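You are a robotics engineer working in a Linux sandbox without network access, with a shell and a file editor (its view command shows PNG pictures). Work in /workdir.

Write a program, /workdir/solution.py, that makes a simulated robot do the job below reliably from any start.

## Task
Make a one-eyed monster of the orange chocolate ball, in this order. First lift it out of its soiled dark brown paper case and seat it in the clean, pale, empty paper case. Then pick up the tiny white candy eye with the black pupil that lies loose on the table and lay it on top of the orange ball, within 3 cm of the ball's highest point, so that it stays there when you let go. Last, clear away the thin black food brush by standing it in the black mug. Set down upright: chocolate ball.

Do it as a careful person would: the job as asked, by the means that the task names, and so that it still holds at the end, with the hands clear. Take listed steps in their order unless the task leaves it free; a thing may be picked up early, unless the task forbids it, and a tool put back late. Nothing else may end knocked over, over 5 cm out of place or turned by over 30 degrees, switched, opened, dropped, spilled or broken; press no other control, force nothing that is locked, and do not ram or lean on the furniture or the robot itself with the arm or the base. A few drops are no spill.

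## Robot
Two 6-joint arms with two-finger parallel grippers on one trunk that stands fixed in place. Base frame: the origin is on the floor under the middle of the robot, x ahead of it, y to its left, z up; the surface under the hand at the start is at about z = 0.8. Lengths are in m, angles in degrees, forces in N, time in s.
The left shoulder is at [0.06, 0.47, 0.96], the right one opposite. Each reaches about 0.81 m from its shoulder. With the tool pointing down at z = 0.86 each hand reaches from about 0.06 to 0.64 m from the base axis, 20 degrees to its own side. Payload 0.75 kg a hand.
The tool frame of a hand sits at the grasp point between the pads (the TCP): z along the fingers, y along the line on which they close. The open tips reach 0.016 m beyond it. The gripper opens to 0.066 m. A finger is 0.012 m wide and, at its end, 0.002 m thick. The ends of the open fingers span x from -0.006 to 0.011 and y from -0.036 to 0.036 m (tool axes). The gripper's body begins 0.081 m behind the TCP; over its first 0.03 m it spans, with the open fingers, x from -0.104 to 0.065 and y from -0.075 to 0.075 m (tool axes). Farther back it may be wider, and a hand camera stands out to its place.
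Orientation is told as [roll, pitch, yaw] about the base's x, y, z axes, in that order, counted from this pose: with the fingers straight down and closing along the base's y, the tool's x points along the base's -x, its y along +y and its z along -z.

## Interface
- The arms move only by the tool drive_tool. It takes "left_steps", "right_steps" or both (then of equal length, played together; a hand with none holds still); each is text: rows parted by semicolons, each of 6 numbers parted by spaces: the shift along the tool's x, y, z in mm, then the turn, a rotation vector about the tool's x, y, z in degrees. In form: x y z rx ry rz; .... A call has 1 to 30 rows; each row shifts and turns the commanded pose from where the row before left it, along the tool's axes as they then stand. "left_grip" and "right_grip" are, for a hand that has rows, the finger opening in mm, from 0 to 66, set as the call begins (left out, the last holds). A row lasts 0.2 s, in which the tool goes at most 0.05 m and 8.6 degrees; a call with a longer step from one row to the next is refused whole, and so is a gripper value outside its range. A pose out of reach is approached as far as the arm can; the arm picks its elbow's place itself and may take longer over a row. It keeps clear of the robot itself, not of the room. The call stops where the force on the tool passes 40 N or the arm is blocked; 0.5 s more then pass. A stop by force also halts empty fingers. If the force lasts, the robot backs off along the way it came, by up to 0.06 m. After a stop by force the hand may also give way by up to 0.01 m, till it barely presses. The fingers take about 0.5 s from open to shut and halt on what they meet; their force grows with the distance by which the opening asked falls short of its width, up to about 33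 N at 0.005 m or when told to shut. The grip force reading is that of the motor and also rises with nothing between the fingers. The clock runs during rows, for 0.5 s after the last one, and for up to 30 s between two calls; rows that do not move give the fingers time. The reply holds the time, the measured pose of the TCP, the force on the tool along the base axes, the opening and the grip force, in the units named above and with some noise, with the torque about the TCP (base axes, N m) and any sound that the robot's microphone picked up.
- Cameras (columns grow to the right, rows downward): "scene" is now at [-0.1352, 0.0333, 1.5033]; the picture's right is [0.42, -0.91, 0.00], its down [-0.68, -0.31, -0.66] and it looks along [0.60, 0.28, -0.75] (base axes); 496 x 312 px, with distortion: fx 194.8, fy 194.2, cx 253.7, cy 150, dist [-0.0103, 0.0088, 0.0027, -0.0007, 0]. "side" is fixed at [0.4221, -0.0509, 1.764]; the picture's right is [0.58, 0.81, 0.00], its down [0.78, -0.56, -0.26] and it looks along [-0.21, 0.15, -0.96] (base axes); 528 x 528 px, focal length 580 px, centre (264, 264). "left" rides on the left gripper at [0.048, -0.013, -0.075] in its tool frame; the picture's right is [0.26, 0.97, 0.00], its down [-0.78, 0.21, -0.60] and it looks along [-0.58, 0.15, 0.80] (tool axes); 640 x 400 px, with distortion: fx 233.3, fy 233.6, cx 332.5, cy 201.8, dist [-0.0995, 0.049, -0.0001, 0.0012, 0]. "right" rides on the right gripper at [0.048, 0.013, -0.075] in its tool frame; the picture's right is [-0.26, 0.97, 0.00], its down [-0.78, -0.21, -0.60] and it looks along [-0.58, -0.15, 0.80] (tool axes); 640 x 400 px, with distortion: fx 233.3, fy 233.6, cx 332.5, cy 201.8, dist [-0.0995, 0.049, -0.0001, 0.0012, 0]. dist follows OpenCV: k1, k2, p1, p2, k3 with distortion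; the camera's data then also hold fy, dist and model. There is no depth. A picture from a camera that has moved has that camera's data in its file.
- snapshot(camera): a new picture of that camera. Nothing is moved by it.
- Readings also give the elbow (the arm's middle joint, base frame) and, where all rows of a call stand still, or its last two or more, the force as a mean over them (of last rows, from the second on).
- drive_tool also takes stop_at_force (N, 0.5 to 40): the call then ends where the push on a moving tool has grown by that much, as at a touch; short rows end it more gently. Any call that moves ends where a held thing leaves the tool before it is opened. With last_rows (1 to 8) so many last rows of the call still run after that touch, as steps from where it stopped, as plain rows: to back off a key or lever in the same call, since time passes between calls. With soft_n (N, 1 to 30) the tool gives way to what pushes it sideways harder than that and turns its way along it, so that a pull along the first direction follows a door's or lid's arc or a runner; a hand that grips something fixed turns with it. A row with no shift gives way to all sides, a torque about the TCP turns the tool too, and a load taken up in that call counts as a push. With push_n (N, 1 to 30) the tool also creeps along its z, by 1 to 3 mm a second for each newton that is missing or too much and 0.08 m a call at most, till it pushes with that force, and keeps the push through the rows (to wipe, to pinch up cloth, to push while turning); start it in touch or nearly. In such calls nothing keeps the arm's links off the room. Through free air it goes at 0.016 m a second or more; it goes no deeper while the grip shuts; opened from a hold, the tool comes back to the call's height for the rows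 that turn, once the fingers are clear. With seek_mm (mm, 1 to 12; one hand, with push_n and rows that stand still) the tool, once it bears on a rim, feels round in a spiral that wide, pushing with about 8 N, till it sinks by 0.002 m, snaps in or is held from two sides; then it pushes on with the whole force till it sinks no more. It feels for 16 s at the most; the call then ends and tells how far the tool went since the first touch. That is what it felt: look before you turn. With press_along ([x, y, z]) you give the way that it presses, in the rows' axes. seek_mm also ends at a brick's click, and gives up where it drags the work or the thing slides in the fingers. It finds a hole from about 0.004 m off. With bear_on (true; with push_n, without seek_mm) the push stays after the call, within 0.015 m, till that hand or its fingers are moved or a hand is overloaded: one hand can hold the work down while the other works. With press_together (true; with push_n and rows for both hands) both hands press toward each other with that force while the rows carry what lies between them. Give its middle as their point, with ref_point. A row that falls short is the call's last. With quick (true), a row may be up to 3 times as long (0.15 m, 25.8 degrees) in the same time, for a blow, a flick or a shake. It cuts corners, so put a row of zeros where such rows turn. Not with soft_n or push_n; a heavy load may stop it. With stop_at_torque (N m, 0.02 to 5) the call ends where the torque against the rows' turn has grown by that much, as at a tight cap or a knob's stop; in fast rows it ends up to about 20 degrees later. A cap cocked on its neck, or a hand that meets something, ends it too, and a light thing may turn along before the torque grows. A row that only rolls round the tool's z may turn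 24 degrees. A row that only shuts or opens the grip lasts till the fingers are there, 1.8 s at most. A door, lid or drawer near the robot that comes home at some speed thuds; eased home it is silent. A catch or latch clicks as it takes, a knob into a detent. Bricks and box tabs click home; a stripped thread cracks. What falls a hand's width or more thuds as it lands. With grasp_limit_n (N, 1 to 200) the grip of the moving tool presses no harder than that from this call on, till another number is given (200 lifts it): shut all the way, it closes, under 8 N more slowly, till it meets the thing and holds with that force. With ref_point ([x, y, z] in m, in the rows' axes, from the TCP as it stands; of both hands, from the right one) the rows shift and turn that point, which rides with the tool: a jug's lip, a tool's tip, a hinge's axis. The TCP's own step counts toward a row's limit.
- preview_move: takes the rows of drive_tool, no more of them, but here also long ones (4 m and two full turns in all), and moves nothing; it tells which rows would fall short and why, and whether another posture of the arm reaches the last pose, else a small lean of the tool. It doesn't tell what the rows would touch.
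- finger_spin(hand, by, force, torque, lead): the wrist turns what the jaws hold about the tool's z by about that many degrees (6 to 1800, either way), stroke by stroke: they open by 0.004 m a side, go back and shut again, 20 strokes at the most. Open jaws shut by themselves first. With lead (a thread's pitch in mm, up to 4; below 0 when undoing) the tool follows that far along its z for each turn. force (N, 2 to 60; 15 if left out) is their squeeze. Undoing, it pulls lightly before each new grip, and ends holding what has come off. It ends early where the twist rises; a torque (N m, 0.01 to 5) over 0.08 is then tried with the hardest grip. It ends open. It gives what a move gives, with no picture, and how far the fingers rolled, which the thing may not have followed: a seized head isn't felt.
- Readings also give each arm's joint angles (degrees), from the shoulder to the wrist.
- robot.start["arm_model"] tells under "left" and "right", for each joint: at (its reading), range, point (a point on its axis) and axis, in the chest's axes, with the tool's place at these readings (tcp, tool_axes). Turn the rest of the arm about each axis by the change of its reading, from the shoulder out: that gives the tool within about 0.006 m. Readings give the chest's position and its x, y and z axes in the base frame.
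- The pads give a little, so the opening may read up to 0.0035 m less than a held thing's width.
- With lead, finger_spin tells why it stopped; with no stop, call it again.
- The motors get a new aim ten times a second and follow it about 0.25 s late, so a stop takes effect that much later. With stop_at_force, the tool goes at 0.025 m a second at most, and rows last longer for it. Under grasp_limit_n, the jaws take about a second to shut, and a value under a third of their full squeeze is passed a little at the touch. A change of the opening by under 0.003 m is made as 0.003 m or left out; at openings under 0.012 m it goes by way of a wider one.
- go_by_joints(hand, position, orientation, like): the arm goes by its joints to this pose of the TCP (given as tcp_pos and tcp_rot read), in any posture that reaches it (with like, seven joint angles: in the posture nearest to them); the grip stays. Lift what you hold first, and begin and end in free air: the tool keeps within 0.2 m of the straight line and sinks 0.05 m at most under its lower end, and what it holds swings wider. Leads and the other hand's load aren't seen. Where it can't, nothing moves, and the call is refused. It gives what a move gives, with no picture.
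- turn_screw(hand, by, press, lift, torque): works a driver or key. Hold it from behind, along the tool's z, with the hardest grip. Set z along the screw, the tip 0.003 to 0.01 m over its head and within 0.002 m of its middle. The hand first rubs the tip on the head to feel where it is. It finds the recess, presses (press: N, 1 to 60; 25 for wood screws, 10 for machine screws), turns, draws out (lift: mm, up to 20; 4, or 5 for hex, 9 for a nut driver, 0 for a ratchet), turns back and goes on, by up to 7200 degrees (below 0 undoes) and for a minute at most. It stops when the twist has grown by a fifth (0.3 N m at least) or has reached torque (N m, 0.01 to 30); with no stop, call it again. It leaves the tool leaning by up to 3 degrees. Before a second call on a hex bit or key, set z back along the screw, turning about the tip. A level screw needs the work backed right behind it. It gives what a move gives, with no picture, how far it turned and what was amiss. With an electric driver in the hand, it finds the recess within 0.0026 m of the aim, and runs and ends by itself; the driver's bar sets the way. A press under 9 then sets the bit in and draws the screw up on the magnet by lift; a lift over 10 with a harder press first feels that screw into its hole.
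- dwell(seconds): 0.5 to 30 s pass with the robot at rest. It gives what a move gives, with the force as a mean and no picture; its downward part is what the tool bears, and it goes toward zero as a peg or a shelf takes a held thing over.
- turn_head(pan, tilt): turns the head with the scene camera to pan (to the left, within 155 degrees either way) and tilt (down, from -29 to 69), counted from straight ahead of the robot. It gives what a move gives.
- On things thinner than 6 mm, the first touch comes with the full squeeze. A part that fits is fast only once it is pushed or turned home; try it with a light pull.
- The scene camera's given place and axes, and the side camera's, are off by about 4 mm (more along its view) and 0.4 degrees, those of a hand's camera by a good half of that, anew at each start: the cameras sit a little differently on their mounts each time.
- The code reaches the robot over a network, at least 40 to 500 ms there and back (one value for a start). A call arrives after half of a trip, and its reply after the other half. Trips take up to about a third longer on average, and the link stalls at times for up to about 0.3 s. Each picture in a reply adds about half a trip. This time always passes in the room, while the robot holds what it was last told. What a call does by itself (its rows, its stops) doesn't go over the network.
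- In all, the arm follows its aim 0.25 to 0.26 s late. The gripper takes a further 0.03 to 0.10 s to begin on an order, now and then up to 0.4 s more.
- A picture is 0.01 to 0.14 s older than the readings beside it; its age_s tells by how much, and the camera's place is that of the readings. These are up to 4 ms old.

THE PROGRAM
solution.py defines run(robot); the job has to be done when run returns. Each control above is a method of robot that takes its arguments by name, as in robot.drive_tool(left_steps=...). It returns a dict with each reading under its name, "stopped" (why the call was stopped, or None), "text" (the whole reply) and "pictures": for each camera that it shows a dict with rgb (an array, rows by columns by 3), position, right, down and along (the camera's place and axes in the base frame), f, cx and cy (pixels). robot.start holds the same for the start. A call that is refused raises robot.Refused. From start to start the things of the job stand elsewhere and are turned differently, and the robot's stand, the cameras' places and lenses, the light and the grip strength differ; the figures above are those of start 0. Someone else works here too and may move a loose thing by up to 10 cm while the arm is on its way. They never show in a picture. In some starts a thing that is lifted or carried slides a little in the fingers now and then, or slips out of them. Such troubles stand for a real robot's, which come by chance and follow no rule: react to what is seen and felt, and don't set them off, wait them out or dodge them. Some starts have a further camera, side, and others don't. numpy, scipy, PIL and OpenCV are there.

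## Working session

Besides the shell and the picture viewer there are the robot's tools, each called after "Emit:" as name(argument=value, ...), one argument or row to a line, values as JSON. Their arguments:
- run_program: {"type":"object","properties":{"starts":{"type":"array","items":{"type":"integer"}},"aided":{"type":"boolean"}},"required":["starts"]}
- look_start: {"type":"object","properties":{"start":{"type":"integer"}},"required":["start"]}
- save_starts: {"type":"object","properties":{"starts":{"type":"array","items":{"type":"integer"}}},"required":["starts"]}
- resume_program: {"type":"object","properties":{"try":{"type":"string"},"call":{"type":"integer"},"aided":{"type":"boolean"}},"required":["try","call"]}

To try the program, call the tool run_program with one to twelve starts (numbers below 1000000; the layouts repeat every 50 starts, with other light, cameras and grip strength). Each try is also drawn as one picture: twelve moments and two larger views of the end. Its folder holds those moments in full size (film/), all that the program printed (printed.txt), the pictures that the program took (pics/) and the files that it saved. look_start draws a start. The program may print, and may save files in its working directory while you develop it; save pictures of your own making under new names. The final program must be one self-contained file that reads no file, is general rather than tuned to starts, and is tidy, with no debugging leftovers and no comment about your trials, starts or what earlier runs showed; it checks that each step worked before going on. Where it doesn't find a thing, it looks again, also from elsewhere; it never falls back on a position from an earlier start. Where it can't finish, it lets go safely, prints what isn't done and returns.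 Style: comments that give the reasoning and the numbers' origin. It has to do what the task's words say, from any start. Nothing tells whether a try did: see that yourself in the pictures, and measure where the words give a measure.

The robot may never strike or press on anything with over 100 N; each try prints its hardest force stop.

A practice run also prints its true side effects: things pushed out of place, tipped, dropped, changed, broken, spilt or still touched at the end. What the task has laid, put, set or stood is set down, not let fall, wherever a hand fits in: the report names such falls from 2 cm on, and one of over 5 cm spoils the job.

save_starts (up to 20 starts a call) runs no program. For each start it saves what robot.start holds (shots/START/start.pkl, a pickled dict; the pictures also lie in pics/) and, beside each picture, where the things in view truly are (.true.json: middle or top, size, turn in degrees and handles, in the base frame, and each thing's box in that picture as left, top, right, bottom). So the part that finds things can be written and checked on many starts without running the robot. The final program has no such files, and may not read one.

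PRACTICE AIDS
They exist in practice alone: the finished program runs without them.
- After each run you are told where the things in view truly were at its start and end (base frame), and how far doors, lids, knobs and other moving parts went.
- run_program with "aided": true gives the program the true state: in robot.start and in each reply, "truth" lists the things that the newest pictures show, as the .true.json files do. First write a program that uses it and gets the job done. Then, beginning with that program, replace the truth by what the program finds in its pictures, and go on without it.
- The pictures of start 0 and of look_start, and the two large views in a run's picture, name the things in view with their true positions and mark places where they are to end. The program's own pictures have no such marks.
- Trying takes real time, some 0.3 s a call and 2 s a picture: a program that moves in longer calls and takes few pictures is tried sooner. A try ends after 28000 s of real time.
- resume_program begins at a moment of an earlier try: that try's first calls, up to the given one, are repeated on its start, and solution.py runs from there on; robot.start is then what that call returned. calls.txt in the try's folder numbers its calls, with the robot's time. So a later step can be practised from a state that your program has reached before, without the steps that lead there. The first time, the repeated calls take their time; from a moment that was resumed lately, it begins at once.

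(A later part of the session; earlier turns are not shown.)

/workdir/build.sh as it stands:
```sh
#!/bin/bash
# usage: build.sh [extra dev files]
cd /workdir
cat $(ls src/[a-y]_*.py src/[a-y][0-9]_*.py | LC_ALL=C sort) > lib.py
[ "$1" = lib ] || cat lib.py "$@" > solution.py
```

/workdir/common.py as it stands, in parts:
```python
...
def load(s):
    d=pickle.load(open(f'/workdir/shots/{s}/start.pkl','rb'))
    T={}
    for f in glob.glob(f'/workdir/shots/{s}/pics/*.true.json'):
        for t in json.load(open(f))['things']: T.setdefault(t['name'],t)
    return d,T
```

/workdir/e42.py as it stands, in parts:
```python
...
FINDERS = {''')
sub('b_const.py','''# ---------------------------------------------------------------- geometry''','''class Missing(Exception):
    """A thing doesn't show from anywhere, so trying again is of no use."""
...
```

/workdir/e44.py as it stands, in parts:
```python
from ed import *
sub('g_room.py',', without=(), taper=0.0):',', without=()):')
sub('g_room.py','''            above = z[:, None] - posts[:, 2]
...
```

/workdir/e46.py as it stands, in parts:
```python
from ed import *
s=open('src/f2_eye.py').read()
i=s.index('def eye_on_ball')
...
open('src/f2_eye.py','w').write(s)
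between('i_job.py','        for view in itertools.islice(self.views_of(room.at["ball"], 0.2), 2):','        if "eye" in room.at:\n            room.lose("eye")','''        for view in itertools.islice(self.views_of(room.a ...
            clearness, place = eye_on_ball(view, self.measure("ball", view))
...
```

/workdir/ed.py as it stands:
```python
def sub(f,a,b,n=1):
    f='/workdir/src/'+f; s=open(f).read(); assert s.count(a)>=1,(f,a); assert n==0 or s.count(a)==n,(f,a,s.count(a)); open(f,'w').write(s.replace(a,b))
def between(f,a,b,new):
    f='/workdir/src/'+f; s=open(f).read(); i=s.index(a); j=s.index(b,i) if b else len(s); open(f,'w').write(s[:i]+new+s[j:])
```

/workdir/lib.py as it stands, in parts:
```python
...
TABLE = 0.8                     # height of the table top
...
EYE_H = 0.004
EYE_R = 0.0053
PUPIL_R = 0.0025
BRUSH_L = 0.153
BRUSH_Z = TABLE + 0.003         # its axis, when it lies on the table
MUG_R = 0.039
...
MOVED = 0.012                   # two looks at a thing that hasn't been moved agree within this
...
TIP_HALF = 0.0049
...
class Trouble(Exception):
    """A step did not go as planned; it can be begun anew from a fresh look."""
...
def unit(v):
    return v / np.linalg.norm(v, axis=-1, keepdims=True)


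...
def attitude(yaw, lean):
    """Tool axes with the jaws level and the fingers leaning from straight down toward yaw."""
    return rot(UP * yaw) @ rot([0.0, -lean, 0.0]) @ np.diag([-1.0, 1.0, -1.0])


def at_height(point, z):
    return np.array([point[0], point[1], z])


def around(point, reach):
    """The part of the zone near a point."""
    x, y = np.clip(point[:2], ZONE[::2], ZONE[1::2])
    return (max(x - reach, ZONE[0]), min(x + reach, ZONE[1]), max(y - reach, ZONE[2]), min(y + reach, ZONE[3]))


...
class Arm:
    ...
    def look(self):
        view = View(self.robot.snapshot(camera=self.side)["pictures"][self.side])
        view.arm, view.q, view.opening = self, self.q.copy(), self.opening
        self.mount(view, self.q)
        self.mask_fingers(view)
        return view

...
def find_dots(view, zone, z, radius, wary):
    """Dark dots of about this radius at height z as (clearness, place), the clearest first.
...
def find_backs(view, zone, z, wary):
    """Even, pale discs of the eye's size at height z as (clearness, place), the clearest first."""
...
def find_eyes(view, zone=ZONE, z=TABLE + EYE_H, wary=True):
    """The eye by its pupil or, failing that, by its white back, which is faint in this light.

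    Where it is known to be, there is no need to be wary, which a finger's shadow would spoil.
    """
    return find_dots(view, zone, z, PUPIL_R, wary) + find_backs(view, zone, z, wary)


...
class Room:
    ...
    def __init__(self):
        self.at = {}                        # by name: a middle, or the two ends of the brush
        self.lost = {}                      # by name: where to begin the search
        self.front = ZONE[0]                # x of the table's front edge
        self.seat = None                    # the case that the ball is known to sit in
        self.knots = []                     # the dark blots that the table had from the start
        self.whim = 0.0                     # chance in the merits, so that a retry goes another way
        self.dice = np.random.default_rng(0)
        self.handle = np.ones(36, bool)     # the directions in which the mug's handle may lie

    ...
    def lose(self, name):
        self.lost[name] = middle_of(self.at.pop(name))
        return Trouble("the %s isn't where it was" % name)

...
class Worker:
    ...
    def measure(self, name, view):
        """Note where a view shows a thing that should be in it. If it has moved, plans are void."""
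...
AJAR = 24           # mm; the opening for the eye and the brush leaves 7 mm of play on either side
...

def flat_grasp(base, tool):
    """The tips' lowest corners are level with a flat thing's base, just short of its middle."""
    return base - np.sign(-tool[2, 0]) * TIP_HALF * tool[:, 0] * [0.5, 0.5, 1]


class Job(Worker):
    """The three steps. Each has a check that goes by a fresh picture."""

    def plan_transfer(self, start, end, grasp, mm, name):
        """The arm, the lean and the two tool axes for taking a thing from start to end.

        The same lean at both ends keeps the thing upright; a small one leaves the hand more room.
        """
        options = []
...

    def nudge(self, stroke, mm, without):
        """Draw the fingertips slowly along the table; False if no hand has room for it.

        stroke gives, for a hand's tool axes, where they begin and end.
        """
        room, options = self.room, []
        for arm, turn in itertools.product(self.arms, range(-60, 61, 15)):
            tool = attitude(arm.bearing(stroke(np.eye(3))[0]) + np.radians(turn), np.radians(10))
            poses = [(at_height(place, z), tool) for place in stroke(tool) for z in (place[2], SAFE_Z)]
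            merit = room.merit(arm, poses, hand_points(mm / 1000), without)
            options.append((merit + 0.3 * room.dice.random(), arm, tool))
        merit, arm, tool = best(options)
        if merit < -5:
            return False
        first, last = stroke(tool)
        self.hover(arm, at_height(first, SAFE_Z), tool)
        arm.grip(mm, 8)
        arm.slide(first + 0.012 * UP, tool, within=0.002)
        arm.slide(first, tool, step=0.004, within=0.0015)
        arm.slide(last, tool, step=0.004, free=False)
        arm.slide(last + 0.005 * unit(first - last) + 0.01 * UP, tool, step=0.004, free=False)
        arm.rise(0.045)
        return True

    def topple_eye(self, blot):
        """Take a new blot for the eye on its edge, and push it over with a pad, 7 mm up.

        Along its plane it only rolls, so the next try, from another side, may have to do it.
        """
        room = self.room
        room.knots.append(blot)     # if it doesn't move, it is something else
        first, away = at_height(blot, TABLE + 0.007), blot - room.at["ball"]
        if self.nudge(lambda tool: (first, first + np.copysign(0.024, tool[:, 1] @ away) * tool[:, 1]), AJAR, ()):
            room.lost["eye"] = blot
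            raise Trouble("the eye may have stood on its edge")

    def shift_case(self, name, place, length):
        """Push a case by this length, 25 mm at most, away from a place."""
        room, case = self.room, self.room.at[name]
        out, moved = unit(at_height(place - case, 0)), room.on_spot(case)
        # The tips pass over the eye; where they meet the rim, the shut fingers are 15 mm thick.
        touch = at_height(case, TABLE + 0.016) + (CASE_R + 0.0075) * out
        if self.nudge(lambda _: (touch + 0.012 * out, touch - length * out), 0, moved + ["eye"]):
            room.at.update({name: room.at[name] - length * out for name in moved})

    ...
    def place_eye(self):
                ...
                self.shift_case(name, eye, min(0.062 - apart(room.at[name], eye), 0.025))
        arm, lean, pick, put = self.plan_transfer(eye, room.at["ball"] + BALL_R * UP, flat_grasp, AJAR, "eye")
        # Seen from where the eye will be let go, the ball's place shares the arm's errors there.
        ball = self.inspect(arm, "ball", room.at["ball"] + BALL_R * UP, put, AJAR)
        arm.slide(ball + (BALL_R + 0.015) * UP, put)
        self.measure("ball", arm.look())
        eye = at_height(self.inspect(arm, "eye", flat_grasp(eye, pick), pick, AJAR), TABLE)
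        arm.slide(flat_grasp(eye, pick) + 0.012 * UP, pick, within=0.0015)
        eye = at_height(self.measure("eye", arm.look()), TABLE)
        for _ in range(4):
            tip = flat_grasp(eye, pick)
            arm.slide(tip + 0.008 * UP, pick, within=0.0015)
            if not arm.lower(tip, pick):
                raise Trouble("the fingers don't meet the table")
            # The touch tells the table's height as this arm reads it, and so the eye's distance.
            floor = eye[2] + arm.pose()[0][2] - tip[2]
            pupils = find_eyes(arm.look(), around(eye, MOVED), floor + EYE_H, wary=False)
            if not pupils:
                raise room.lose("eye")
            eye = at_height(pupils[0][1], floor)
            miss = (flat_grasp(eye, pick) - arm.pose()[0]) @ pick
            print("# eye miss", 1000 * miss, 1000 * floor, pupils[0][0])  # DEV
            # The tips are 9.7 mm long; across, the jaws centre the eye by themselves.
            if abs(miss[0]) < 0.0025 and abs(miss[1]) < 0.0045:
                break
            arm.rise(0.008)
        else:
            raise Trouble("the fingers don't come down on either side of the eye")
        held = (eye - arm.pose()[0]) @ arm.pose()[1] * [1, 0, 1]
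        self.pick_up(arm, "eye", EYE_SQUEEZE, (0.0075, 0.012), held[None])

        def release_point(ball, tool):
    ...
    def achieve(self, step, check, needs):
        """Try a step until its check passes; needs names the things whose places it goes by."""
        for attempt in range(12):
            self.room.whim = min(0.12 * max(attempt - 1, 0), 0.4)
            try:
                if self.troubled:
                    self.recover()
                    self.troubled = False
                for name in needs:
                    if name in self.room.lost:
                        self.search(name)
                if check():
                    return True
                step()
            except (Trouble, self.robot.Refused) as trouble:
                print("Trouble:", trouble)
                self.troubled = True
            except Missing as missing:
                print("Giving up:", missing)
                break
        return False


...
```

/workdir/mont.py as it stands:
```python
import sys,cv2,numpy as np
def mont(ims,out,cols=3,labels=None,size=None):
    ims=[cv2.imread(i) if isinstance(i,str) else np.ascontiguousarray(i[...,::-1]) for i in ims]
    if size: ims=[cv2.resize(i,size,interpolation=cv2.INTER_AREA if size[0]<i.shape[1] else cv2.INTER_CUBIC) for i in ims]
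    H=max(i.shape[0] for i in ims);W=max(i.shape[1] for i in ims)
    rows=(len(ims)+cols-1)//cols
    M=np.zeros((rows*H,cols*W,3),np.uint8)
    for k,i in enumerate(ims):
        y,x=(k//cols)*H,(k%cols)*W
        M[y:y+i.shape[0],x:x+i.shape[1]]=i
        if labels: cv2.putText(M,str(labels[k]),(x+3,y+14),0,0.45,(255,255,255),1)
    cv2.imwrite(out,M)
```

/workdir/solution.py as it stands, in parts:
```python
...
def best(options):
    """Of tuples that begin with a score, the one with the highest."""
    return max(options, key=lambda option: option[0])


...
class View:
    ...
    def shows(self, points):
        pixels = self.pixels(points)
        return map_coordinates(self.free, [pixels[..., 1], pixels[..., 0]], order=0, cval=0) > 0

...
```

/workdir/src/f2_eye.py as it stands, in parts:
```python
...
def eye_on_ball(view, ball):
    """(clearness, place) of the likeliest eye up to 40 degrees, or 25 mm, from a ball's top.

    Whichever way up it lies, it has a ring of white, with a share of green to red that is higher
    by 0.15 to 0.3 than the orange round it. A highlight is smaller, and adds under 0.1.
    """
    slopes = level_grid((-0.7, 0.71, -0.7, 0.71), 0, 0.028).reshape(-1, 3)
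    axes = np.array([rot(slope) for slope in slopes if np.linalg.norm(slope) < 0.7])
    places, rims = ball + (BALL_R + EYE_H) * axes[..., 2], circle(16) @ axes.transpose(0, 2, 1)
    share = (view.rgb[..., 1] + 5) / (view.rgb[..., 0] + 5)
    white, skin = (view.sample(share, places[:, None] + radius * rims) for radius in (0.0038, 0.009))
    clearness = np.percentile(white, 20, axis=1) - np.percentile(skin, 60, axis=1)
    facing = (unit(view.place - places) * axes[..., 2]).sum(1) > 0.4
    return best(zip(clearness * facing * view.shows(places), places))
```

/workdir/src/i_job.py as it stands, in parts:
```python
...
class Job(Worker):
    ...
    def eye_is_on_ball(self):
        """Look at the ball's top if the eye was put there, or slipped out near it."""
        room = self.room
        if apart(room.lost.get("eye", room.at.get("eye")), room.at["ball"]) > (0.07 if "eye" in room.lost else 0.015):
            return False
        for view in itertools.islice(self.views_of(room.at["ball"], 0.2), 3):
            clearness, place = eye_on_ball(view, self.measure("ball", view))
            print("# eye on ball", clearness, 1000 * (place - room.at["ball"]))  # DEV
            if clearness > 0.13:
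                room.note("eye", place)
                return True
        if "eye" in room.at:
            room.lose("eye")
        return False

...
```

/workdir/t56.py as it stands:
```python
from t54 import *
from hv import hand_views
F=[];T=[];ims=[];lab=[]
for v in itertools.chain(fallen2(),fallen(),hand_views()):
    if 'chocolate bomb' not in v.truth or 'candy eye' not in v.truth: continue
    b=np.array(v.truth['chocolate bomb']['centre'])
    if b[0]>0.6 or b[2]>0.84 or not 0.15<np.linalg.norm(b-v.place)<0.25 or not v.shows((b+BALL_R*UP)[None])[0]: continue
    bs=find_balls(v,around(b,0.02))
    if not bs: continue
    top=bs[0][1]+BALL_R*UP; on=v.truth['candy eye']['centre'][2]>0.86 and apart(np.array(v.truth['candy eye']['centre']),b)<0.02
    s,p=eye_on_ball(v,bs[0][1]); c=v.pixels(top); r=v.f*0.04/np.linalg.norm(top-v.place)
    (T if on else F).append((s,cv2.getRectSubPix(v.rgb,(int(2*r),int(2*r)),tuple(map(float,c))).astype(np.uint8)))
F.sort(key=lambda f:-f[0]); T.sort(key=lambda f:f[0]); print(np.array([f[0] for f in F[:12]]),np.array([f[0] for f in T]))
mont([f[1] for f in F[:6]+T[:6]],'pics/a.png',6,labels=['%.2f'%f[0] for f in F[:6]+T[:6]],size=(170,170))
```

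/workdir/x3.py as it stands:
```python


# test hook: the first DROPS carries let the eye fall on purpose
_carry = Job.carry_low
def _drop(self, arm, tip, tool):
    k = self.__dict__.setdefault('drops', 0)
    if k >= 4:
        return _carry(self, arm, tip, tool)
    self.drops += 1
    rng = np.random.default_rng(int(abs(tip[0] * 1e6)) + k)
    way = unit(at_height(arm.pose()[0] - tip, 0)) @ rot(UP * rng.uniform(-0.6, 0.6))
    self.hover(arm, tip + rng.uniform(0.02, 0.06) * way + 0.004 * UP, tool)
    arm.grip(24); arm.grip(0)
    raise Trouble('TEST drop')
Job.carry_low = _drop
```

View /workdir/pics/a.png

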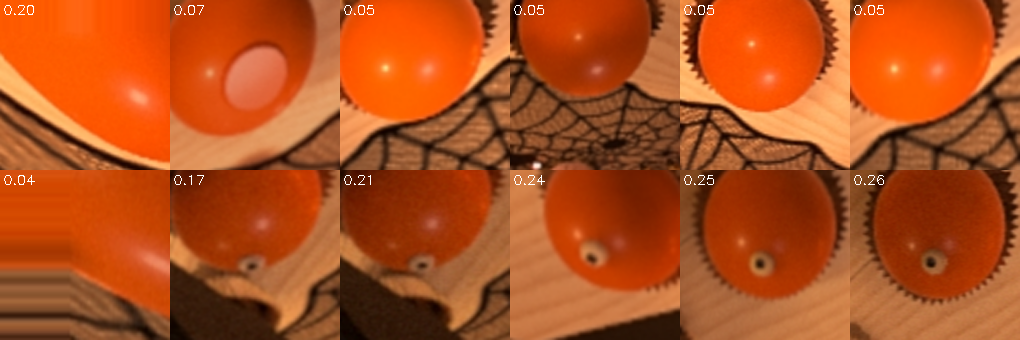

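```bash
cd /workdir && cat > e47.py <<'EOF'
from ed import *
sub('f2_eye.py','return best(zip(clearness * facing * view.shows(places), places))','return best(zip(clearness * facing * view.shows(places[:, None] + 0.009 * rims).all(1), places))')
sub('i_job.py','(0.07 if "eye" in room.lost else 0.015)','(0.07 if "eye" in room.lost else 0.026)')
EOF
python e47.py && ./build.sh src/z_dev.py x3.py && python -c "import ast;ast.parse(open('/workdir/solution.py').read())" && timeout 500 python -W ignore t56.py
```

```text
[0.2  0.07 0.05 0.05 0.05 0.05 0.05 0.05 0.05 0.05 0.05 0.05] [0.04 0.09 0.17 0.21 0.24 0.25 0.26 0.27 0.27 0.28 0.28 0.28 0.29 0.3  0.31]
```

```bash
cd /workdir && python - <<'EOF'
from ed import *
sub('f2_eye.py','view.shows(places[:, None] + 0.009 * rims).all(1), places))','view.shows(places), places))')
EOF
./build.sh src/z_dev.py x3.py && python -c "import ast;ast.parse(open('/workdir/solution.py').read())" && echo ok
```

```text
ok
```

Emit:
run_program(
  starts=[2,6,9,11],
  aided=true,
)

```text
start 2: the program ran to its end; ended at 946 s after 522 calls; force stops 0; side effects: none; picture: runs/020_start2/film.png
truly, at the start (base frame, m): chocolate bomb middle [0.48, -0.09, 0.833], turned -90.0 degrees; paper case middle [0.472, 0.062, 0.814], turned 48.0 degrees; candy eye middle [0.359, -0.075, 0.802], turned 108.0 degrees; food brush middle [0.388, 0.076, 0.803], turned -91.0 degrees; mug middle [0.443, 0.227, 0.847], turned -153.0 degrees; soiled paper case middle [0.48, -0.09, 0.814], turned -90.0 degrees
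truly, at the end (base frame, m): chocolate bomb middle [0.506, 0.102, 0.833], turned -76.0 degrees; paper case middle [0.505, 0.1, 0.814], turned 40.0 degrees; candy eye middle [0.429, 0.039, 0.805], turned 161.0 degrees; food brush middle [0.388, 0.076, 0.803], turned -91.0 degrees; mug middle [0.441, 0.285, 0.847], turned -146.0 degrees; round piping nozzle middle [0.572, -0.394, 0.814], turned -4.0 degrees; round-tip piping bag middle [0.569, -0.488, 0.82]; soiled paper case middle [0.48, -0.09, 0.814], turned -90.0 degrees; candle remote middle [0.63, 0.57, 0.807], turned -90.0 degrees; grass piping nozzle middle [0.651, -0.394, 0.814], turned -177.0 degrees; left table drawer middle [0.521, 0.37, 0.683], slid to 0.0 (shut 0.0, open 0.36); right table drawer middle [0.521, -0.27, 0.683], slid to 0.0 (shut 0.0, open 0.36)
truly, parts that move: right table drawer slides from 0 (shut) to 360 (open) mm: 0 at the start, 0 to 0 on the way, 0 at the end; left table drawer slides from 0 (shut) to 360 (open) mm: 0 at the start, 0 to 0 on the way, 0 at the end; remote on button slides from 0 (shut) to 2 (open) mm: -0 at the start, -0 to -0 on the way, -0 at the end; remote off button slides from 0 (shut) to 2 (open) mm: -0 at the start, -0 to -0 on the way, -0 at the end; string lights switch slides from -12 (shut) to 0 (open) mm: -0 at the start, -0 to -0 on the way, -0 at the end
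 70 Trouble: the mug isn't where it was
113 Trouble: TEST drop
168 Trouble: the eye isn't where it was
217 Trouble: the eye isn't where it was
257 Trouble: the eye isn't where it was
305 Trouble: the eye isn't where it was
344 Trouble: the eye isn't where it was
388 Trouble: the eye isn't where it was
430 Trouble: the eye isn't where it was
473 Trouble: TEST drop
502 Trouble: the eye may have stood on its edge
518 Trouble: the eye may have stood on its edge
518 Not done: place_eye

start 6: the program ran to its end; ended at 1196 s after 601 calls; force stops 0; side effects: none; picture: runs/020_start6/film.png
truly, at the start (base frame, m): chocolate bomb middle [0.48, -0.04, 0.833], turned -90.0 degrees; paper case middle [0.448, 0.076, 0.814], turned -179.0 degrees; candy eye middle [0.316, 0.109, 0.802], turned 76.0 degrees; food brush middle [0.354, 0.205, 0.803], turned -91.0 degrees; mug middle [0.478, 0.257, 0.847], turned -74.0 degrees; round-tip piping bag middle [0.569, -0.438, 0.82]; teaspoon middle [0.63, -0.62, 0.807], turned 0.0 degrees; soiled paper case middle [0.48, -0.04, 0.814], turned -90.0 degrees; grass-tip piping bag middle [0.652, -0.438, 0.821]; round piping nozzle middle [0.572, -0.344, 0.814], turned -4.0 degrees; left eye of the bomb middle [0.705, 0.11, 0.866], turned -79.0 degrees
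truly, at the end (base frame, m): chocolate bomb middle [0.476, 0.059, 0.833], turned -84.0 degrees; paper case middle [0.475, 0.058, 0.814], turned 179.0 degrees; candy eye middle [0.382, 0.224, 0.802], turned -128.0 degrees; food brush middle [0.362, 0.204, 0.803], turned -95.0 degrees; mug middle [0.478, 0.257, 0.847], turned -74.0 degrees; round piping nozzle middle [0.572, -0.344, 0.814], turned -4.0 degrees; round-tip piping bag middle [0.569, -0.438, 0.82]; grass piping nozzle middle [0.651, -0.344, 0.814], turned -177.0 degrees; soiled paper case middle [0.48, -0.04, 0.814], turned -90.0 degrees; grass-tip piping bag middle [0.652, -0.438, 0.821]; remote off button middle [0.616, 0.62, 0.815], slid to -0.0 (shut 0.0, open 0.002); left table drawer middle [0.521, 0.42, 0.683], slid to 0.0 (shut 0.0, open 0.36)
truly, parts that move: remote off button slides from 0 (shut) to 2 (open) mm: -0 at the start, -0 to -0 on the way, -0 at the end; left table drawer slides from 0 (shut) to 360 (open) mm: 0 at the start, 0 to 0 on the way, 0 at the end; right table drawer slides from 0 (shut) to 360 (open) mm: 0 at the start, 0 to 0 on the way, 0 at the end; remote on button slides from 0 (shut) to 2 (open) mm: -0 at the start, -0 to -0 on the way, -0 at the end; string lights switch slides from -12 (shut) to 0 (open) mm: -0 at the start, -0 to -0 on the way, -0 at the end
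 78 Trouble: the eye isn't where it was
104 Trouble: the eye isn't where it was
134 Trouble: TEST drop
262 Trouble: the eye isn't where it was
291 Trouble: TEST drop
340 Trouble: the eye isn't where it was
375 Trouble: the eye isn't where it was
444 Trouble: the eye isn't where it was
484 Trouble: the eye isn't where it was
517 Trouble: the eye isn't where it was
554 Trouble: TEST drop
594 Trouble: TEST drop
594 Not done: place_eye

start 9: the program ran to its end; ended at 1107 s after 588 calls; force stops 2, the hardest at 40 N; side effects: spare case was pushed out of place; picture: runs/020_start9/film.png
truly, at the start (base frame, m): chocolate bomb middle [0.43, -0.09, 0.833], turned -90.0 degrees; paper case middle [0.407, 0.074, 0.814], turned -72.0 degrees; candy eye middle [0.244, -0.076, 0.802], turned -97.0 degrees; food brush middle [0.293, 0.12, 0.803], turned -127.0 degrees; mug middle [0.331, 0.291, 0.847], turned 86.0 degrees; soiled paper case middle [0.43, -0.09, 0.814], turned -90.0 degrees; left eye of the bomb middle [0.655, 0.06, 0.866], turned -79.0 degrees
truly, at the end (base frame, m): chocolate bomb middle [0.434, 0.13, 0.833], turned -78.0 degrees; paper case middle [0.434, 0.128, 0.814], turned -74.0 degrees; candy eye middle [0.434, 0.129, 0.867], turned 24.0 degrees; food brush middle [0.327, 0.285, 0.869], turned 91.0 degrees; mug middle [0.331, 0.291, 0.847], turned 86.0 degrees; round piping nozzle middle [0.522, -0.394, 0.814], turned -4.0 degrees; round-tip piping bag middle [0.519, -0.488, 0.82]; soiled paper case middle [0.43, -0.09, 0.814], turned -90.0 degrees; grass piping nozzle middle [0.601, -0.394, 0.814], turned -177.0 degrees; remote off button middle [0.566, 0.57, 0.815], slid to -0.0 (shut 0.0, open 0.002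); candle remote middle [0.58, 0.57, 0.807], turned -90.0 degrees; grass-tip piping bag middle [0.602, -0.488, 0.821]; remote on button middle [0.601, 0.57, 0.815], slid to -0.0 (shut 0.0, open 0.002); right table drawer middle [0.471, -0.27, 0.683], slid to 0.0 (shut 0.0, open 0.36); left table drawer middle [0.471, 0.37, 0.683], slid to 0.0 (shut 0.0, open 0.36); sponge middle [0.545, 0.72, 0.816]
truly, parts that move: right table drawer slides from 0 (shut) to 360 (open) mm: 0 at the start, 0 to 0 on the way, 0 at the end; left table drawer slides from 0 (shut) to 360 (open) mm: 0 at the start, 0 to 0 on the way, 0 at the end; remote off button slides from 0 (shut) to 2 (open) mm: -0 at the start, -0 to -0 on the way, -0 at the end; remote on button slides from 0 (shut) to 2 (open) mm: -0 at the start, -0 to -0 on the way, -0 at the end; string lights switch slides from -12 (shut) to 0 (open) mm: -0 at the start, -0 to -0 on the way, -0 at the end
w 1 (right hand): the force on the tool passed its limit at 40 N (the readings are from after the stop); the commanded pose is now the measured one
170 Trouble: TEST drop
307 Trouble: the right arm was stopped: stopped in row 4 (right hand): the held thing left the tool; the commanded pose is now the measured one
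370 Trouble: the right arm was stopped: stopped in row 2 (right hand): the force on the tool passed its limit at 40 N (the readings are from after the stop); the commanded pose is now the measured one
407 Trouble: the right arm was stopped: stopped in row 4 (right hand): the held thing left the tool; the commanded pose is now the measured one
473 Trouble: the eye isn't where it was

start 11: the program ran to its end; ended at 541 s after 224 calls; force stops 0; side effects: none; picture: runs/020_start11/film.png
truly, at the start (base frame, m): chocolate bomb middle [0.48, -0.04, 0.833], turned -90.0 degrees; paper case middle [0.439, 0.071, 0.814], turned -55.0 degrees; food brush middle [0.349, 0.226, 0.803], turned 48.0 degrees; mug middle [0.484, 0.306, 0.847], turned 76.0 degrees; soiled paper case middle [0.48, -0.04, 0.814], turned -90.0 degrees
truly, at the end (base frame, m): chocolate bomb middle [0.464, 0.07, 0.833], turned -84.0 degrees; paper case middle [0.465, 0.07, 0.814], turned -53.0 degrees; food brush middle [0.349, 0.226, 0.803], turned 48.0 degrees; mug middle [0.484, 0.306, 0.847], turned 76.0 degrees; round piping nozzle middle [0.572, -0.344, 0.814], turned -4.0 degrees; round-tip piping bag middle [0.569, -0.438, 0.82]; grass piping nozzle middle [0.651, -0.344, 0.814], turned -177.0 degrees; soiled paper case middle [0.495, -0.057, 0.814], turned -90.0 degrees; grass-tip piping bag middle [0.652, -0.438, 0.821]; remote off button middle [0.616, 0.62, 0.815], slid to -0.0 (shut 0.0, open 0.002); left table drawer middle [0.521, 0.42, 0.683], slid to 0.0 (shut 0.0, open 0.36)
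truly, parts that move: remote off button slides from 0 (shut) to 2 (open) mm: -0 at the start, -0 to -0 on the way, -0 at the end; left table drawer slides from 0 (shut) to 360 (open) mm: 0 at the start, 0 to 0 on the way, 0 at the end; right table drawer slides from 0 (shut) to 360 (open) mm: 0 at the start, 0 to 0 on the way, 0 at the end; remote on button slides from 0 (shut) to 2 (open) mm: -0 at the start, -0 to -0 on the way, -0 at the end; string lights switch slides from -12 (shut) to 0 (open) mm: -0 at the start, -0 to -0 on the way, -0 at the end
 91 Trouble: TEST drop
220 Giving up: the eye is nowhere to be seen
220 Not done: place_eye
```

```bash
cd /workdir && python -W ignore ev.py 020_start2; echo; python -W ignore ev.py 020_start11
```

```text
66 plan eye left 20 0.78 | 70 Trouble: the mug isn't where it was | 75 plan eye left 20 0.78 | 82 sight eye [[-1.16 -1.05 0. ]] | 86 sight eye [[ 0.75 -0.29 -0. ] [-2.87 4.79 -0. ]] | 96 eye miss [ 4.8 -1.18 -1.75] 801 0.24 | 108 eye miss [ 0. 0.15 -0. ] 801 0.52 | 109 EYE [355, -77, 802, 0] d[181, 125] | 110 grip eye 0.00 8.9 | 111 EYE [461, 44, 874, 1] d[21, 135] | 112 EYE [454, 28, 802, 0] d[38, 120] | 113 Trouble: TEST drop | 121 eye on ball 0.02 [-4.93 11 33] | 123 eye on ball 0.03 [-7.99 3. 34] | 126 eye on ball 0.04 [ 0.98 -13 33] | 128 search eye [0.54 [454 28 804 ]] | 136 CASE [485, 81, 815, 0] | 138 plan eye right 35 0.43 | 147 sight eye [[-0.04 -0.21 -0. ]] | 150 sight eye [[ 0.5 1.41 -0. ]] | 157 eye miss [ 2.58 -0.03 -1.81] 801 0.38 | 165 eye miss [-0.26 -0.44 0.18] 801 0.41 | 166 EYE [454, 35, 802, 0] d[55, 127] | 166 grip eye 0.0 6.6 | 168 Trouble: the eye isn't where it was | 173 eye on ball 0.02 [-16 -6.75 31] | 175 eye on ball 0.02 [-7.98 3.99 34] | 178 eye on ball 0.04 [ 0.98 -14 32] | 180 search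 eye [0.42 [454 34 804 ]] | 180 plan eye right 35 0.50 | 187 sight eye [[-0.34 -0.28 -0. ]] | 192 sight eye [[0.85 1.11 0. ]] | 203 eye miss [ 3.71 -2.07 -2.6 ] 802 0.48 | 214 eye miss [-0.44 0.52 0.31] 802 0.46 | 215 EYE [457, 39, 802, 0] d[50, 131] | 215 grip eye 0.0 7.8 | 217 Trouble: the eye isn't where it was | 222 eye on ball 0.02 [-9.94 1.99 34] | 224 eye on ball 0.02 [-11 -8.81 32] | 227 eye on ball 0.03 [ 0.98 -13 33] | 229 search eye [0.58 [456 40 804 ]] | 229 plan eye right 35 0.46 | 236 sight eye [[-0.42 -0.44 0. ]] | 239 sight eye [[0.27 1.17 0. ]] | 246 eye miss [ 2.89 1.56 -2.03] 802 0.35 | 254 eye miss [-0.36 -0.34 0.25] 801 0.39 | 255 EYE [455, 46, 802, 0] d[46, 138] | 255 grip eye 0.0 14 | 257 Trouble: the eye isn't where it was | 262 eye on ball 0.03 [-4.94 10 33] | 264 eye on ball 0.02 [-11 -9.76 32] | 267 eye on ball 0.03 [ 0.98 -13 33] | 270 search eye [0.27 [455 45 804 ]] | 279 CASE [495, 91, 814, 0] | 281 plan eye left 29 0.60 | 289 sight eye [[-0.54 1.48 0. ]] | 292 sight eye [[ 1.04 0.35 -0. ]] | 302 eye miss [ 1.44 0.46 -0.83] 801 0.39 | 303 EYE [462, 48, 802, 1] d[54, 139] | 303 grip eye 0.0 6.0 | 305 Trouble: the eye isn't where it was | 310 eye on ball 0.02 [-11 -8.81 32] | 312 eye on ball 0.02 [-10 -9.79 32] | 315 eye on ball 0.04 [ 0.98 -13 33] | 317 search eye [0.58 [462 48 804 ]] | 317 plan eye right 40 0.56 | 324 sight eye [[-0.22 -0.39 -0. ]] | 327 sight eye [[1.33 0.86 0. ]] | 334 eye miss [ 3.4 -0.45 -2.85] 802 0.44 | 341 eye miss [-0.4 -0.01 0.34] 802 0.47 | 342 EYE [463, 53, 802, 0] d[49, 144] | 342 grip eye 0.0 8.9 | 344 Trouble: the eye isn't where it was | 349 eye on ball 0.03 [-9.95 0.99 34] | 351 eye on ball 0.02 [-11 -8.81 32] | 354 eye on ball 0.03 [ 0. -13 33] | 357 search eye [0.43 [463 52 804 ]] | 357 plan eye right 40 0.39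 | 365 sight eye [[-0.95 0.54 0. ]] | 369 sight eye [[ 1.24 1.14 -0. ]] | 377 eye miss [ 5.86 0.2 -4.92] 802 0.42 | 385 eye miss [-1.32 -0.23 1.1 ] 802 0.41 | 386 EYE [461, 57, 802, 0] d[48, 148] | 386 grip eye 0.0 2.1 | 388 Trouble: the eye isn't where it was | 393 eye on ball 0.02 [-0.99 12 33] | 395 eye on ball 0.02 [-10 -6.9 33] | 398 eye on ball 0.03 [ 0.98 -13 33] | 400 search eye [0.62 [460 58 804 ]] | 400 plan eye right 40 0.41 | 407 sight eye [[-0.44 -0.87 -0. ]] | 411 sight eye [[ 1.63 1.52 -0. ]] | 419 eye miss [ 3.82 -0.59 -3.21] 802 0.40 | 427 eye miss [-0.56 -0.67 0.47] 802 0.44 | 428 EYE [458, 63, 802, 0] d[46, 154] | 428 grip eye 0.0 0.5 | 430 Trouble: the eye isn't where it was | 435 eye on ball 0.03 [-11 -8.81 32] | 437 eye on ball 0.02 [-10 -9.79 32] | 440 eye on ball 0.04 [ 0. -13 33] | 443 search eye [0.33 [458 61 804 ]] | 448 CASE [504, 100, 814, 0] | 450 plan eye left 20 0.86 | 458 sight eye [[-0.41 1.37 0. ]] | 461 sight eye [[0.69 0.46 0. ]] | 468 eye miss [ 1.1 0.47 -0.4 ] 801 0.39 | 470 grip eye 0.00 13 | 471 EYE [477, 93, 874, 1] d[28, 183] | 472 EYE [434, 72, 805, 103] d[76, 168] | 473 Trouble: TEST drop | 481 eye on ball 0.02 [-10 0.99 34] | 483 eye on ball 0.02 [-6.94 8.92 34] | 486 eye on ball 0.03 [ 0.98 -14 32] | 500 EYE [432, 56, 805, 103] d[85, 153] | 502 Trouble: the eye may have stood on its edge | 516 EYE [429, 39, 805, 103] d[97, 138] | 518 Trouble: the eye may have stood on its edge

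64 plan eye left 10 0.89 | 72 sight eye [[-0.26 -0.41 -0. ]] | 76 sight eye [[0.57 0.02 0. ]] | 86 eye miss [ 2.33 -0.47 -0.41] 800 0.43 | 88 grip eye 0.00 17 | 89 EYE [413, 62, 873, 3] d[27, 122] | 90 EYE [162, 110, 51, 100] d[279, 351] | 91 EYE [191, 122, 51, 103] d[253, 331] | 91 Trouble: TEST drop | 99 eye on ball 0.03 [-9.92 -4.96 34] | 101 eye on ball 0.03 [-3.01 5.02 35] | 103 eye on ball 0.03 [ 3.02 -3.02 35] | 190 CASE [464, 70, 815, 0] | 209 SOILED [495, -57, 814, 0] | 220 Giving up: the eye is nowhere to be seen
```

```bash
cd /workdir && python -W ignore ev.py 020_start6 0 400; echo; python -W ignore ev.py 020_start9; grep -n Trouble runs/020_start9/out.txt | cut -c1-150
```

```text
61 plan eye left 10 0.89 | 69 sight eye [[ 0.69 -1.28 0. ]] | 72 sight eye [[-0.56 0.4 0. ]] | 78 Trouble: the eye isn't where it was | 84 search eye [0.29 [317 106 804 ]] | 86 plan eye left 10 0.89 | 93 sight eye [[ 0.01 -0.32 -0. ]] | 96 sight eye [[-0.36 0.78 -0. ]] | 104 Trouble: the eye isn't where it was | 110 search eye [0.23 [317 105 804 ]] | 112 plan eye left 10 0.97 | 119 sight eye [[-0.18 -0.11 0. ]] | 122 sight eye [[-0.22 0.25 -0. ]] | 129 eye miss [ 0.13 0.33 -0.02] 799 0.37 | 131 grip eye 0.00 8.6 | 132 EYE [413, 101, 875, 4] d[43, 156] | 133 EYE [362, 161, 802, 180] d[120, 233] | 134 Trouble: TEST drop | 225 CASE [471, 69, 814, 0] | 236 search eye [0.55 [365 157 804 ]] | 236 plan eye left 10 -0.21 | 244 sight eye [[-1.4 0.2 0. ]] | 247 sight eye [[0.2 0.2 0. ]] | 258 eye miss [-0.55 1.18 0.1 ] 799 0.44 | 259 EYE [368, 162, 802, 177] d[138, 230] | 259 BRUSH [363, 204, 803, 21] | 260 grip eye 0.01 7.0 | 262 Trouble: the eye isn't where it was | 267 search eye [0.23 [371 157 804 ]] | 269 plan eye left 10 0.22 | 276 sight eye [[ 1. -0.6 0. ]] | 279 sight eye [[-0.6 0.2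 0. ]] | 286 eye miss [ 0.54 0.11 -0.09] 799 0.48 | 288 grip eye 0.01 5.8 | 289 EYE [444, 118, 873, 179] d[55, 162] | 290 EYE [444, 118, 802, 180] d[55, 162] | 291 Trouble: TEST drop | 299 search eye [0.45 [446 113 804 ]] | 299 plan eye left 20 0.65 | 306 sight eye [[ 1. -0.6 0. ]] | 309 sight eye [[-4.28 6.99 -0. ]] | 316 eye miss [-6.63 -3.12 2.41] 800 0.55 | 324 eye miss [ 6.62 1.43 -2.41] 800 0.14 | 332 eye miss [-7.05 -2.5 2.57] 800 0.52 | 340 Trouble: the eye isn't where it was | 346 eye on ball 0.02 [-11 -7.85 33 ] | 348 eye on ball 0.03 [-8.96 3.98 34] | 351 eye on ball 0.04 [ 0.98 -13 33] | 354 search eye [0.40 [447 112 804 ]] | 354 plan eye left 25 0.57 | 361 sight eye [[ 0.2 -0.6 0. ]] | 364 sight eye [[-4.85 6.84 -0. ]] | 372 eye miss [ 1.6 -2.14 -0.75] 800 0.15 | 373 EYE [452, 115, 802, 180] d[49, 157] | 373 grip eye 0.00 1.1 | 375 Trouble: the eye isn't where it was | 380 eye on ball 0.02 [-11 -7.85 33 ] | 382 eye on ball 0.02 [-3.01 4.02 35] | 385 eye on ball 0.04 [ 0.98 -13 33] | 388 search eye [0.22 [454 109 804 ]] | 398 search eye [0.24 [455 109 804 ]]

65 plan eye left 10 0.89 | 73 sight eye [[ 0.34 -2.03 -0. ]] | 77 sight eye [[ 0.19 -0.82 -0. ]] | 84 eye miss [ 0.24 -0.36 -0.04] 801 0.41 | 86 grip eye 0.00 12 | 87 EYE [388, 31, 875, 1] d[47, 128] | 88 EYE [386, 31, 802, 0] d[47, 128] | 89 Trouble: TEST drop | 97 search eye [0.40 [386 30 804 ]] | 103 CASE [409, 86, 814, 0] | 105 plan eye right 29 0.58 | 114 sight eye [[ 0.44 -0.32 -0. ]] | 117 sight eye [[1.07 2.21 0. ]] | 124 eye miss [ 3.47 0.06 -2. ] 803 0.55 | 133 eye miss [-1.17 0.59 0.67] 803 0.53 | 134 EYE [387, 35, 802, 0] d[55, 132] | 134 Trouble: the right arm was stopped: stopped in row 1 right hand: the f | 138 plan eye right 29 0.64 | 146 sight eye [[-0.35 2.34 0. ]] | 149 sight eye [[ 1.34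 2.9 -0. ]] | 156 eye miss [ 4.19 0.61 -2.42] 803 0.41 | 165 eye miss [-0.22 -0.33 0.13] 803 0.32 | 167 grip eye 0.00 7.1 | 168 EYE [382, 56, 873, 0] d[40, 153] | 169 EYE [396, 55, 802, 180] d[33, 148] | 170 Trouble: TEST drop | 178 eye on ball 0.03 [-7. -4. 35] | 180 eye on ball 0.02 [-10 -12 31] | 182 eye on ball 0.02 [ -5.82 -15 31] | 273 CASE [419, 102, 815, 0] | 277 search eye [0.38 [395 52 804 ]] | 277 plan eye right 35 0.63 | 285 sight eye [[-0.6 1.8 0. ]] | 288 sight eye [[1. 2.6 0. ]] | 295 eye miss [ 4.67 1.18 -3.27] 804 0.53 | 304 eye miss [-0.97 -0.71 0.68] 804 0.59 | 306 grip eye 0.00 7.5 | 307 EYE [395, 59, 802, 180] d[49, 153] | 307 Trouble: the right arm was stopped: stopped in row 4 right hand: the h | 315 eye on ball 0.03 [-11 -7.85 33 ] | 317 eye on ball 0.02 [-12 -8.78 32] | 319 eye on ball 0.02 [ 2.01 -4.02 35] | 321 search eye [0.17 [393 57 804 ]] | 330 CASE [425, 112, 815, 0] | 332 plan eye right 35 0.70 | 340 sight eye [[0.2 1.8 0. ]] | 344 sight eye [[1.8 1.8 0. ]] | 351 eye miss [ 4.59 1.47 -3.21] 803 0.40 | 360 eye miss [ 3.34 1.04 -2.34] 803 0.18 | 369 eye miss [-0.14 0.78 0.1 ] 803 0.20 | 370 Trouble: the right arm was stopped: stopped in row 2 right hand: the f | 374 plan eye right 35 0.72 | 382 sight eye [[-1.4 -2.2 0. ]] | 388 sight eye [[2.6 3.4 0. ]] | 396 eye miss [ 5.62 -0.05 -3.94] 804 0.35 | 404 eye miss [-0.88 -1.97 0.62] 803 0.41 | 406 grip eye 0.00 7.3 | 407 EYE [400, 71, 802, 180] d[48, 163] | 407 Trouble: the right arm was stopped: stopped in row 4 right hand: the h | 415 eye on ball 0.03 [-9.9 -5.94 34 ] | 417 eye on ball 0.02 [-11 -12 31] | 419 eye on ball 0.02 [ -1.95 -15 32] | 423 search eye [0.41 [399 69 804 ]] | 428 CASE [434, 127, 814, 0] | 430 plan eye right 40 0.58 | 438 sight eye [[1. 1.8 0. ]] | 444 sight eye [[4.2 2.6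 0. ]] | 452 eye miss [ 5.8 0.35 -4.86] 804 0.39 | 463 eye miss [ 6.28 1.72 -5.27] 804 0.18 | 470 eye miss [ 0.28 -0.61 -0.24] 804 0.21 | 471 grip eye 0.0 0.0 | 473 Trouble: the eye isn't where it was | 478 eye on ball 0.03 [-7.98 -3.99 34] | 480 eye on ball 0.02 [-10 -6.9 33] | 482 eye on ball 0.02 [ -2.92 -15 32] | 484 search eye [0.43 [399 69 804 ]] | 484 plan eye left 35 0.68 | 492 sight eye [[0.2 0.2 0. ]] | 495 sight eye [[-6.39 -1.65 0. ] [0.2 0.2 0. ]] | 503 eye miss [-4.19 0.53 2.93] 801 0.27 | 511 eye miss [-0.17 -1.18 0.12] 801 0.31 | 513 grip eye 0.00 14 | 514 EYE [434, 128, 882, 169] d[0, 218] | 516 EYE [435, 130, 871, 168] d[2, 220] | 517 EYE [443, 134, 866, 162] d[10, 224] | 518 EYE [517, 193, 802, 180] d[105, 296] | 520 eye on ball 0.03 [-11 -8.81 32] | 522 eye on ball 0.02 [-7. -4. 35] | 524 eye on ball 0.02 [ -5.82 -15 31] | 526 search eye [0.16 [518 189 804 ]] | 528 plan eye left 14 1.18 | 535 sight eye [[0.2 0.2 0. ]] | 538 sight eye [[-0.6 -0.6 0. ]] | 546 eye miss [ 1.79 0.61 -0.48] 800 0.56 | 548 grip eye 0.01 7.7 | 549 EYE [435, 130, 868, 179] d[2, 220] | 555 eye on ball 0.30 [-1.01 -0. 35] | 572 BRUSH [331, 284, 993, 68] | 574 BRUSH [331, 284, 891, 69] | 575 BRUSH [332, 283, 882, 69] | 577 BRUSH [331, 284, 878, 69] | 581 BRUSH [327, 285, 869, 88]
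41: 89 Trouble: TEST drop
60:134 Trouble: the right arm was stopped: stopped in row 1 (right hand): the force on the tool passed its limit at 40 N (the readings are from after 
79:170 Trouble: TEST drop
138:307 Trouble: the right arm was stopped: stopped in row 4 (right hand): the held thing left the tool; the commanded pose is now the measured one
166:370 Trouble: the right arm was stopped: stopped in row 2 (right hand): the force on the tool passed its limit at 40 N (the readings are from after
184:407 Trouble: the right arm was stopped: stopped in row 4 (right hand): the held thing left the tool; the commanded pose is now the measured one
214:473 Trouble: the eye isn't where it was
```

```bash
cd /workdir && cat pw.py && python -W ignore - <<'EOF'
import pickle,numpy as np,cv2
from mont import mont
ims=[];lab=[]
for run,ns in (('020_start6',(78,104,129)),('020_start2',(108,165,214,302,468)),('020_start9',(304,404))):
    start,log=pickle.load(open('runs/%s/log.pkl'%run,'rb'))
    for n in ns:
        name,kw,r=log[n-1]
        p=r['pictures'][kw['camera']]['rgb']
        c=(332+ (0),201)
        ims.append(p[150:300,250:400] if 0 else p[130:290,252:412]); lab.append('%s %d %s'%(run[9:],n,kw['camera']))
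mont(ims,'pics/a.png',5,labels=lab,size=(260,260))
EOF
```

```text
# pw.py cols width RUN:n,n,a-b ... : montage of logged pictures of several runs
import sys,pickle,numpy as np
from mont import mont
ims=[];lab=[]
for a in sys.argv[3:]:
    run,ns=a.split(':'); start,log=pickle.load(open(f'runs/{run}/log.pkl','rb'))
    for p in ns.split(','):
        for n in range(int(p.split('-')[0]),int(p.split('-')[-1])+1):
            if n<=len(log) and log[n-1][0]=='snapshot':
                ims.append(list(log[n-1][2]['pictures'].values())[0]['rgb']); lab.append(run.split('start')[1]+':%d'%n)
w=int(sys.argv[2]); mont(ims,'pics/a.png',int(sys.argv[1]),labels=lab,size=(w,w*5//8))
```

View /workdir/pics/a.png

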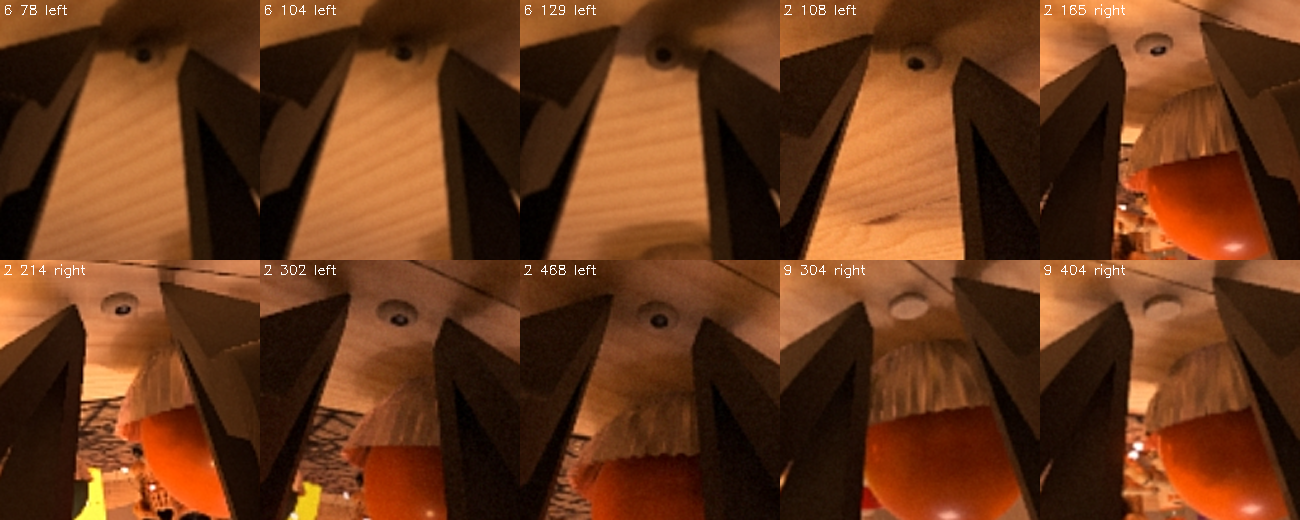

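```bash
cd /workdir && cat > e48.py <<'EOF'
from ed import *
between('i_job.py','def flat_grasp(base, tool):','class Job(Worker)','''def flat_grasp(base, tool):
    """The tips' lowest corners are level with a flat thing's base, and short of its middle.

    The pads' edges slope up from there, so what they cover 1.2 mm above the table has its middle
    3 mm ahead of the corners at a lean of 10 degrees, and right above them at 35.
    """
    edge = np.sign(tool[2, 0]) * tool[:, 0]
    return base + TIP_HALF * edge - (0.0037 - 0.0075 * edge[2]) * unit(at_height(edge, 0))


''')
sub('b_const.py','PUPIL_R = 0.0025\n','PUPIL_R = 0.0025\nPUPIL_DEPTH = 0.0008            # from the top of its dome to the middle of what shows of it\n')
sub('f2_eye.py','''    return find_dots(view, zone, z, PUPIL_R, wary) + find_backs(view, zone, z, wary)''',
'''    sights = find_dots(view, zone, z - PUPIL_DEPTH, PUPIL_R, wary) + find_backs(view, zone, z, wary)
    return sorted(sights, key=lambda sight: -sight[0])''')
sub('f2_eye.py','"""The eye by its pupil or, failing that, by its white back, which is faint in this light.','"""The eye by its pupil or by its white back, which is faint in this light; the clearest first.')
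sub('i_job.py','''        eye = at_height(self.measure("eye", arm.look()), TABLE)
        for _ in range(4):
''','''        from_above = arm.look()
        eye = at_height(self.measure("eye", from_above), TABLE)
        for _ in range(6):
''')
sub('i_job.py','''            pupils = find_eyes(arm.look(), around(eye, MOVED), floor + EYE_H, wary=False)
            if not pupils:
                raise room.lose("eye")
            eye = at_height(pupils[0][1], floor)
''','''            # Down here the fingers' shadows may blot it out; then the look from above has to do.
            sights = [sight for view in (arm.look(), from_above)
                      for sight in find_eyes(view, around(eye, MOVED), floor + EYE_H, wary=False)[:1]]
            if not sights:
                raise room.lose("eye")
            clearness, eye = sights[0] if sights[0][0] > 0.25 else best(sights)
            eye = at_height(eye, floor)
''')
sub('i_job.py','1000 * floor, pupils[0][0])','1000 * floor, [s[0] for s in sights])')
sub('i_job.py','''            # The tips are 9.7 mm long; across, the jaws centre the eye by themselves.
            if abs(miss[0]) < 0.0025 and abs(miss[1]) < 0.0045:''','''            # The more the pads lean, the less they cover; across, the jaws centre the eye by themselves.
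            if abs(miss[0]) < 0.0025 * np.cos(lean) ** 2 and abs(miss[1]) < 0.0045:''')
sub('i_job.py','clearness, eye = sights[0] if sights[0][0] > 0.25 else best(sights)\n            eye = at_height(eye, floor)','eye = at_height((sights[0] if sights[0][0] > 0.25 else best(sights))[1], floor)')
# cumulative shift
sub('g_room.py','        self.whim = 0.0 ','        self.pushed = collections.defaultdict(float)    # by name: how far the hands have shifted it\n        self.whim = 0.0 ')
sub('i_job.py','''        """Push a case by this length, 25 mm at most, away from a place."""
        room, case = self.room, self.room.at[name]
''','''        """Push a case by this length away from a place; in all by 35 mm at most, of the 50 allowed."""
        room, case = self.room, self.room.at[name]
        length = min(length, 0.035 - room.pushed[name])
        if length < 0.005:
            return
        room.pushed[name] += length
''')
# toppling across the way it rolled
sub('i_job.py','''    def nudge(self, stroke, mm, without):
        """Draw the fingertips slowly along the table; False if no hand has room for it.

        stroke gives, for a hand's tool axes, where they begin and end.
''','''    def nudge(self, stroke, mm, without, shun=np.zeros(3)):
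        """Draw the fingertips slowly along the table; False if no hand has room for it.

        stroke gives, for a hand's tool axes, where they begin and end. The jaws are set across shun.
''')
sub('i_job.py','options.append((merit + 0.3 * room.dice.random(), arm, tool))','options.append((merit - 3 * abs(tool[:, 1] @ shun), arm, tool))')
between('i_job.py','        Along its plane it only rolls, so the next try','    def shift_case','''        Along its plane it only rolls; the next push then goes across the way that it has rolled.
        """
        room = self.room
        rolled = at_height(blot - room.knots[-1], 0) if room.knots else np.zeros(3)
        room.knots.append(blot)     # if it doesn't move, it is something else
        first, away = at_height(blot, TABLE + 0.007), blot - room.at["ball"]
        if self.nudge(lambda tool: (first, first + np.copysign(0.024, tool[:, 1] @ away) * tool[:, 1]),
                      AJAR, (), unit(rolled) if 0 < np.linalg.norm(rolled) < 0.06 else np.zeros(3)):
            room.lost["eye"] = blot
            raise Trouble("the eye may have stood on its edge")

''')
sub('i_job.py','for attempt in range(12):','for attempt in range(16):')
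EOF
python e48.py && ./build.sh src/z_dev.py x3.py && python -W ignore - <<'EOF'
from lib import *
for l in (10,20,35,45,-20):
    t=attitude(0,np.radians(l)); tip=flat_grasp(np.zeros(3),t); print(l,(1000*tip).round(2),(1000*(tip+TIP_HALF*t[:,0])).round(2),(1000*(tip-TIP_HALF*t[:,0])).round(2))
print(flat_grasp(np.zeros(3),attitude(0,0.0)))
EOF
```

```text
10 [2.43 0.   0.85] [-2.4  0.   0. ] [7.25 0.   1.7 ]
20 [3.47 0.   1.68] [-1.13  0.    0.  ] [8.07 0.   3.35]
35 [4.62 0.   2.81] [0.6 0.  0. ] [8.63 0.   5.62]
45 [5.07 0.   3.46] [1.6 0.  0. ] [8.53 0.   6.93]
-20 [-3.47  0.    1.68] [-8.07  0.    3.35] [1.13 0.   0.  ]
[nan nan nan]
```

```bash
cd /workdir && python - <<'EOF'
from ed import *
sub('i_job.py','edge = np.sign(tool[2, 0]) * tool[:, 0]','edge = np.copysign(1, tool[2, 0]) * tool[:, 0]')
EOF
./build.sh src/z_dev.py x3.py && python -W ignore - <<'EOF'
from lib import *
print(flat_grasp(np.zeros(3),attitude(0,0.0)))
import ast;ast.parse(open('/workdir/solution.py').read())
EOF
python -m pyflakes solution.py 2>&1 | head
```

```text
[-0.0012  0.      0.    ]
python3.13: No module named pyflakes
```

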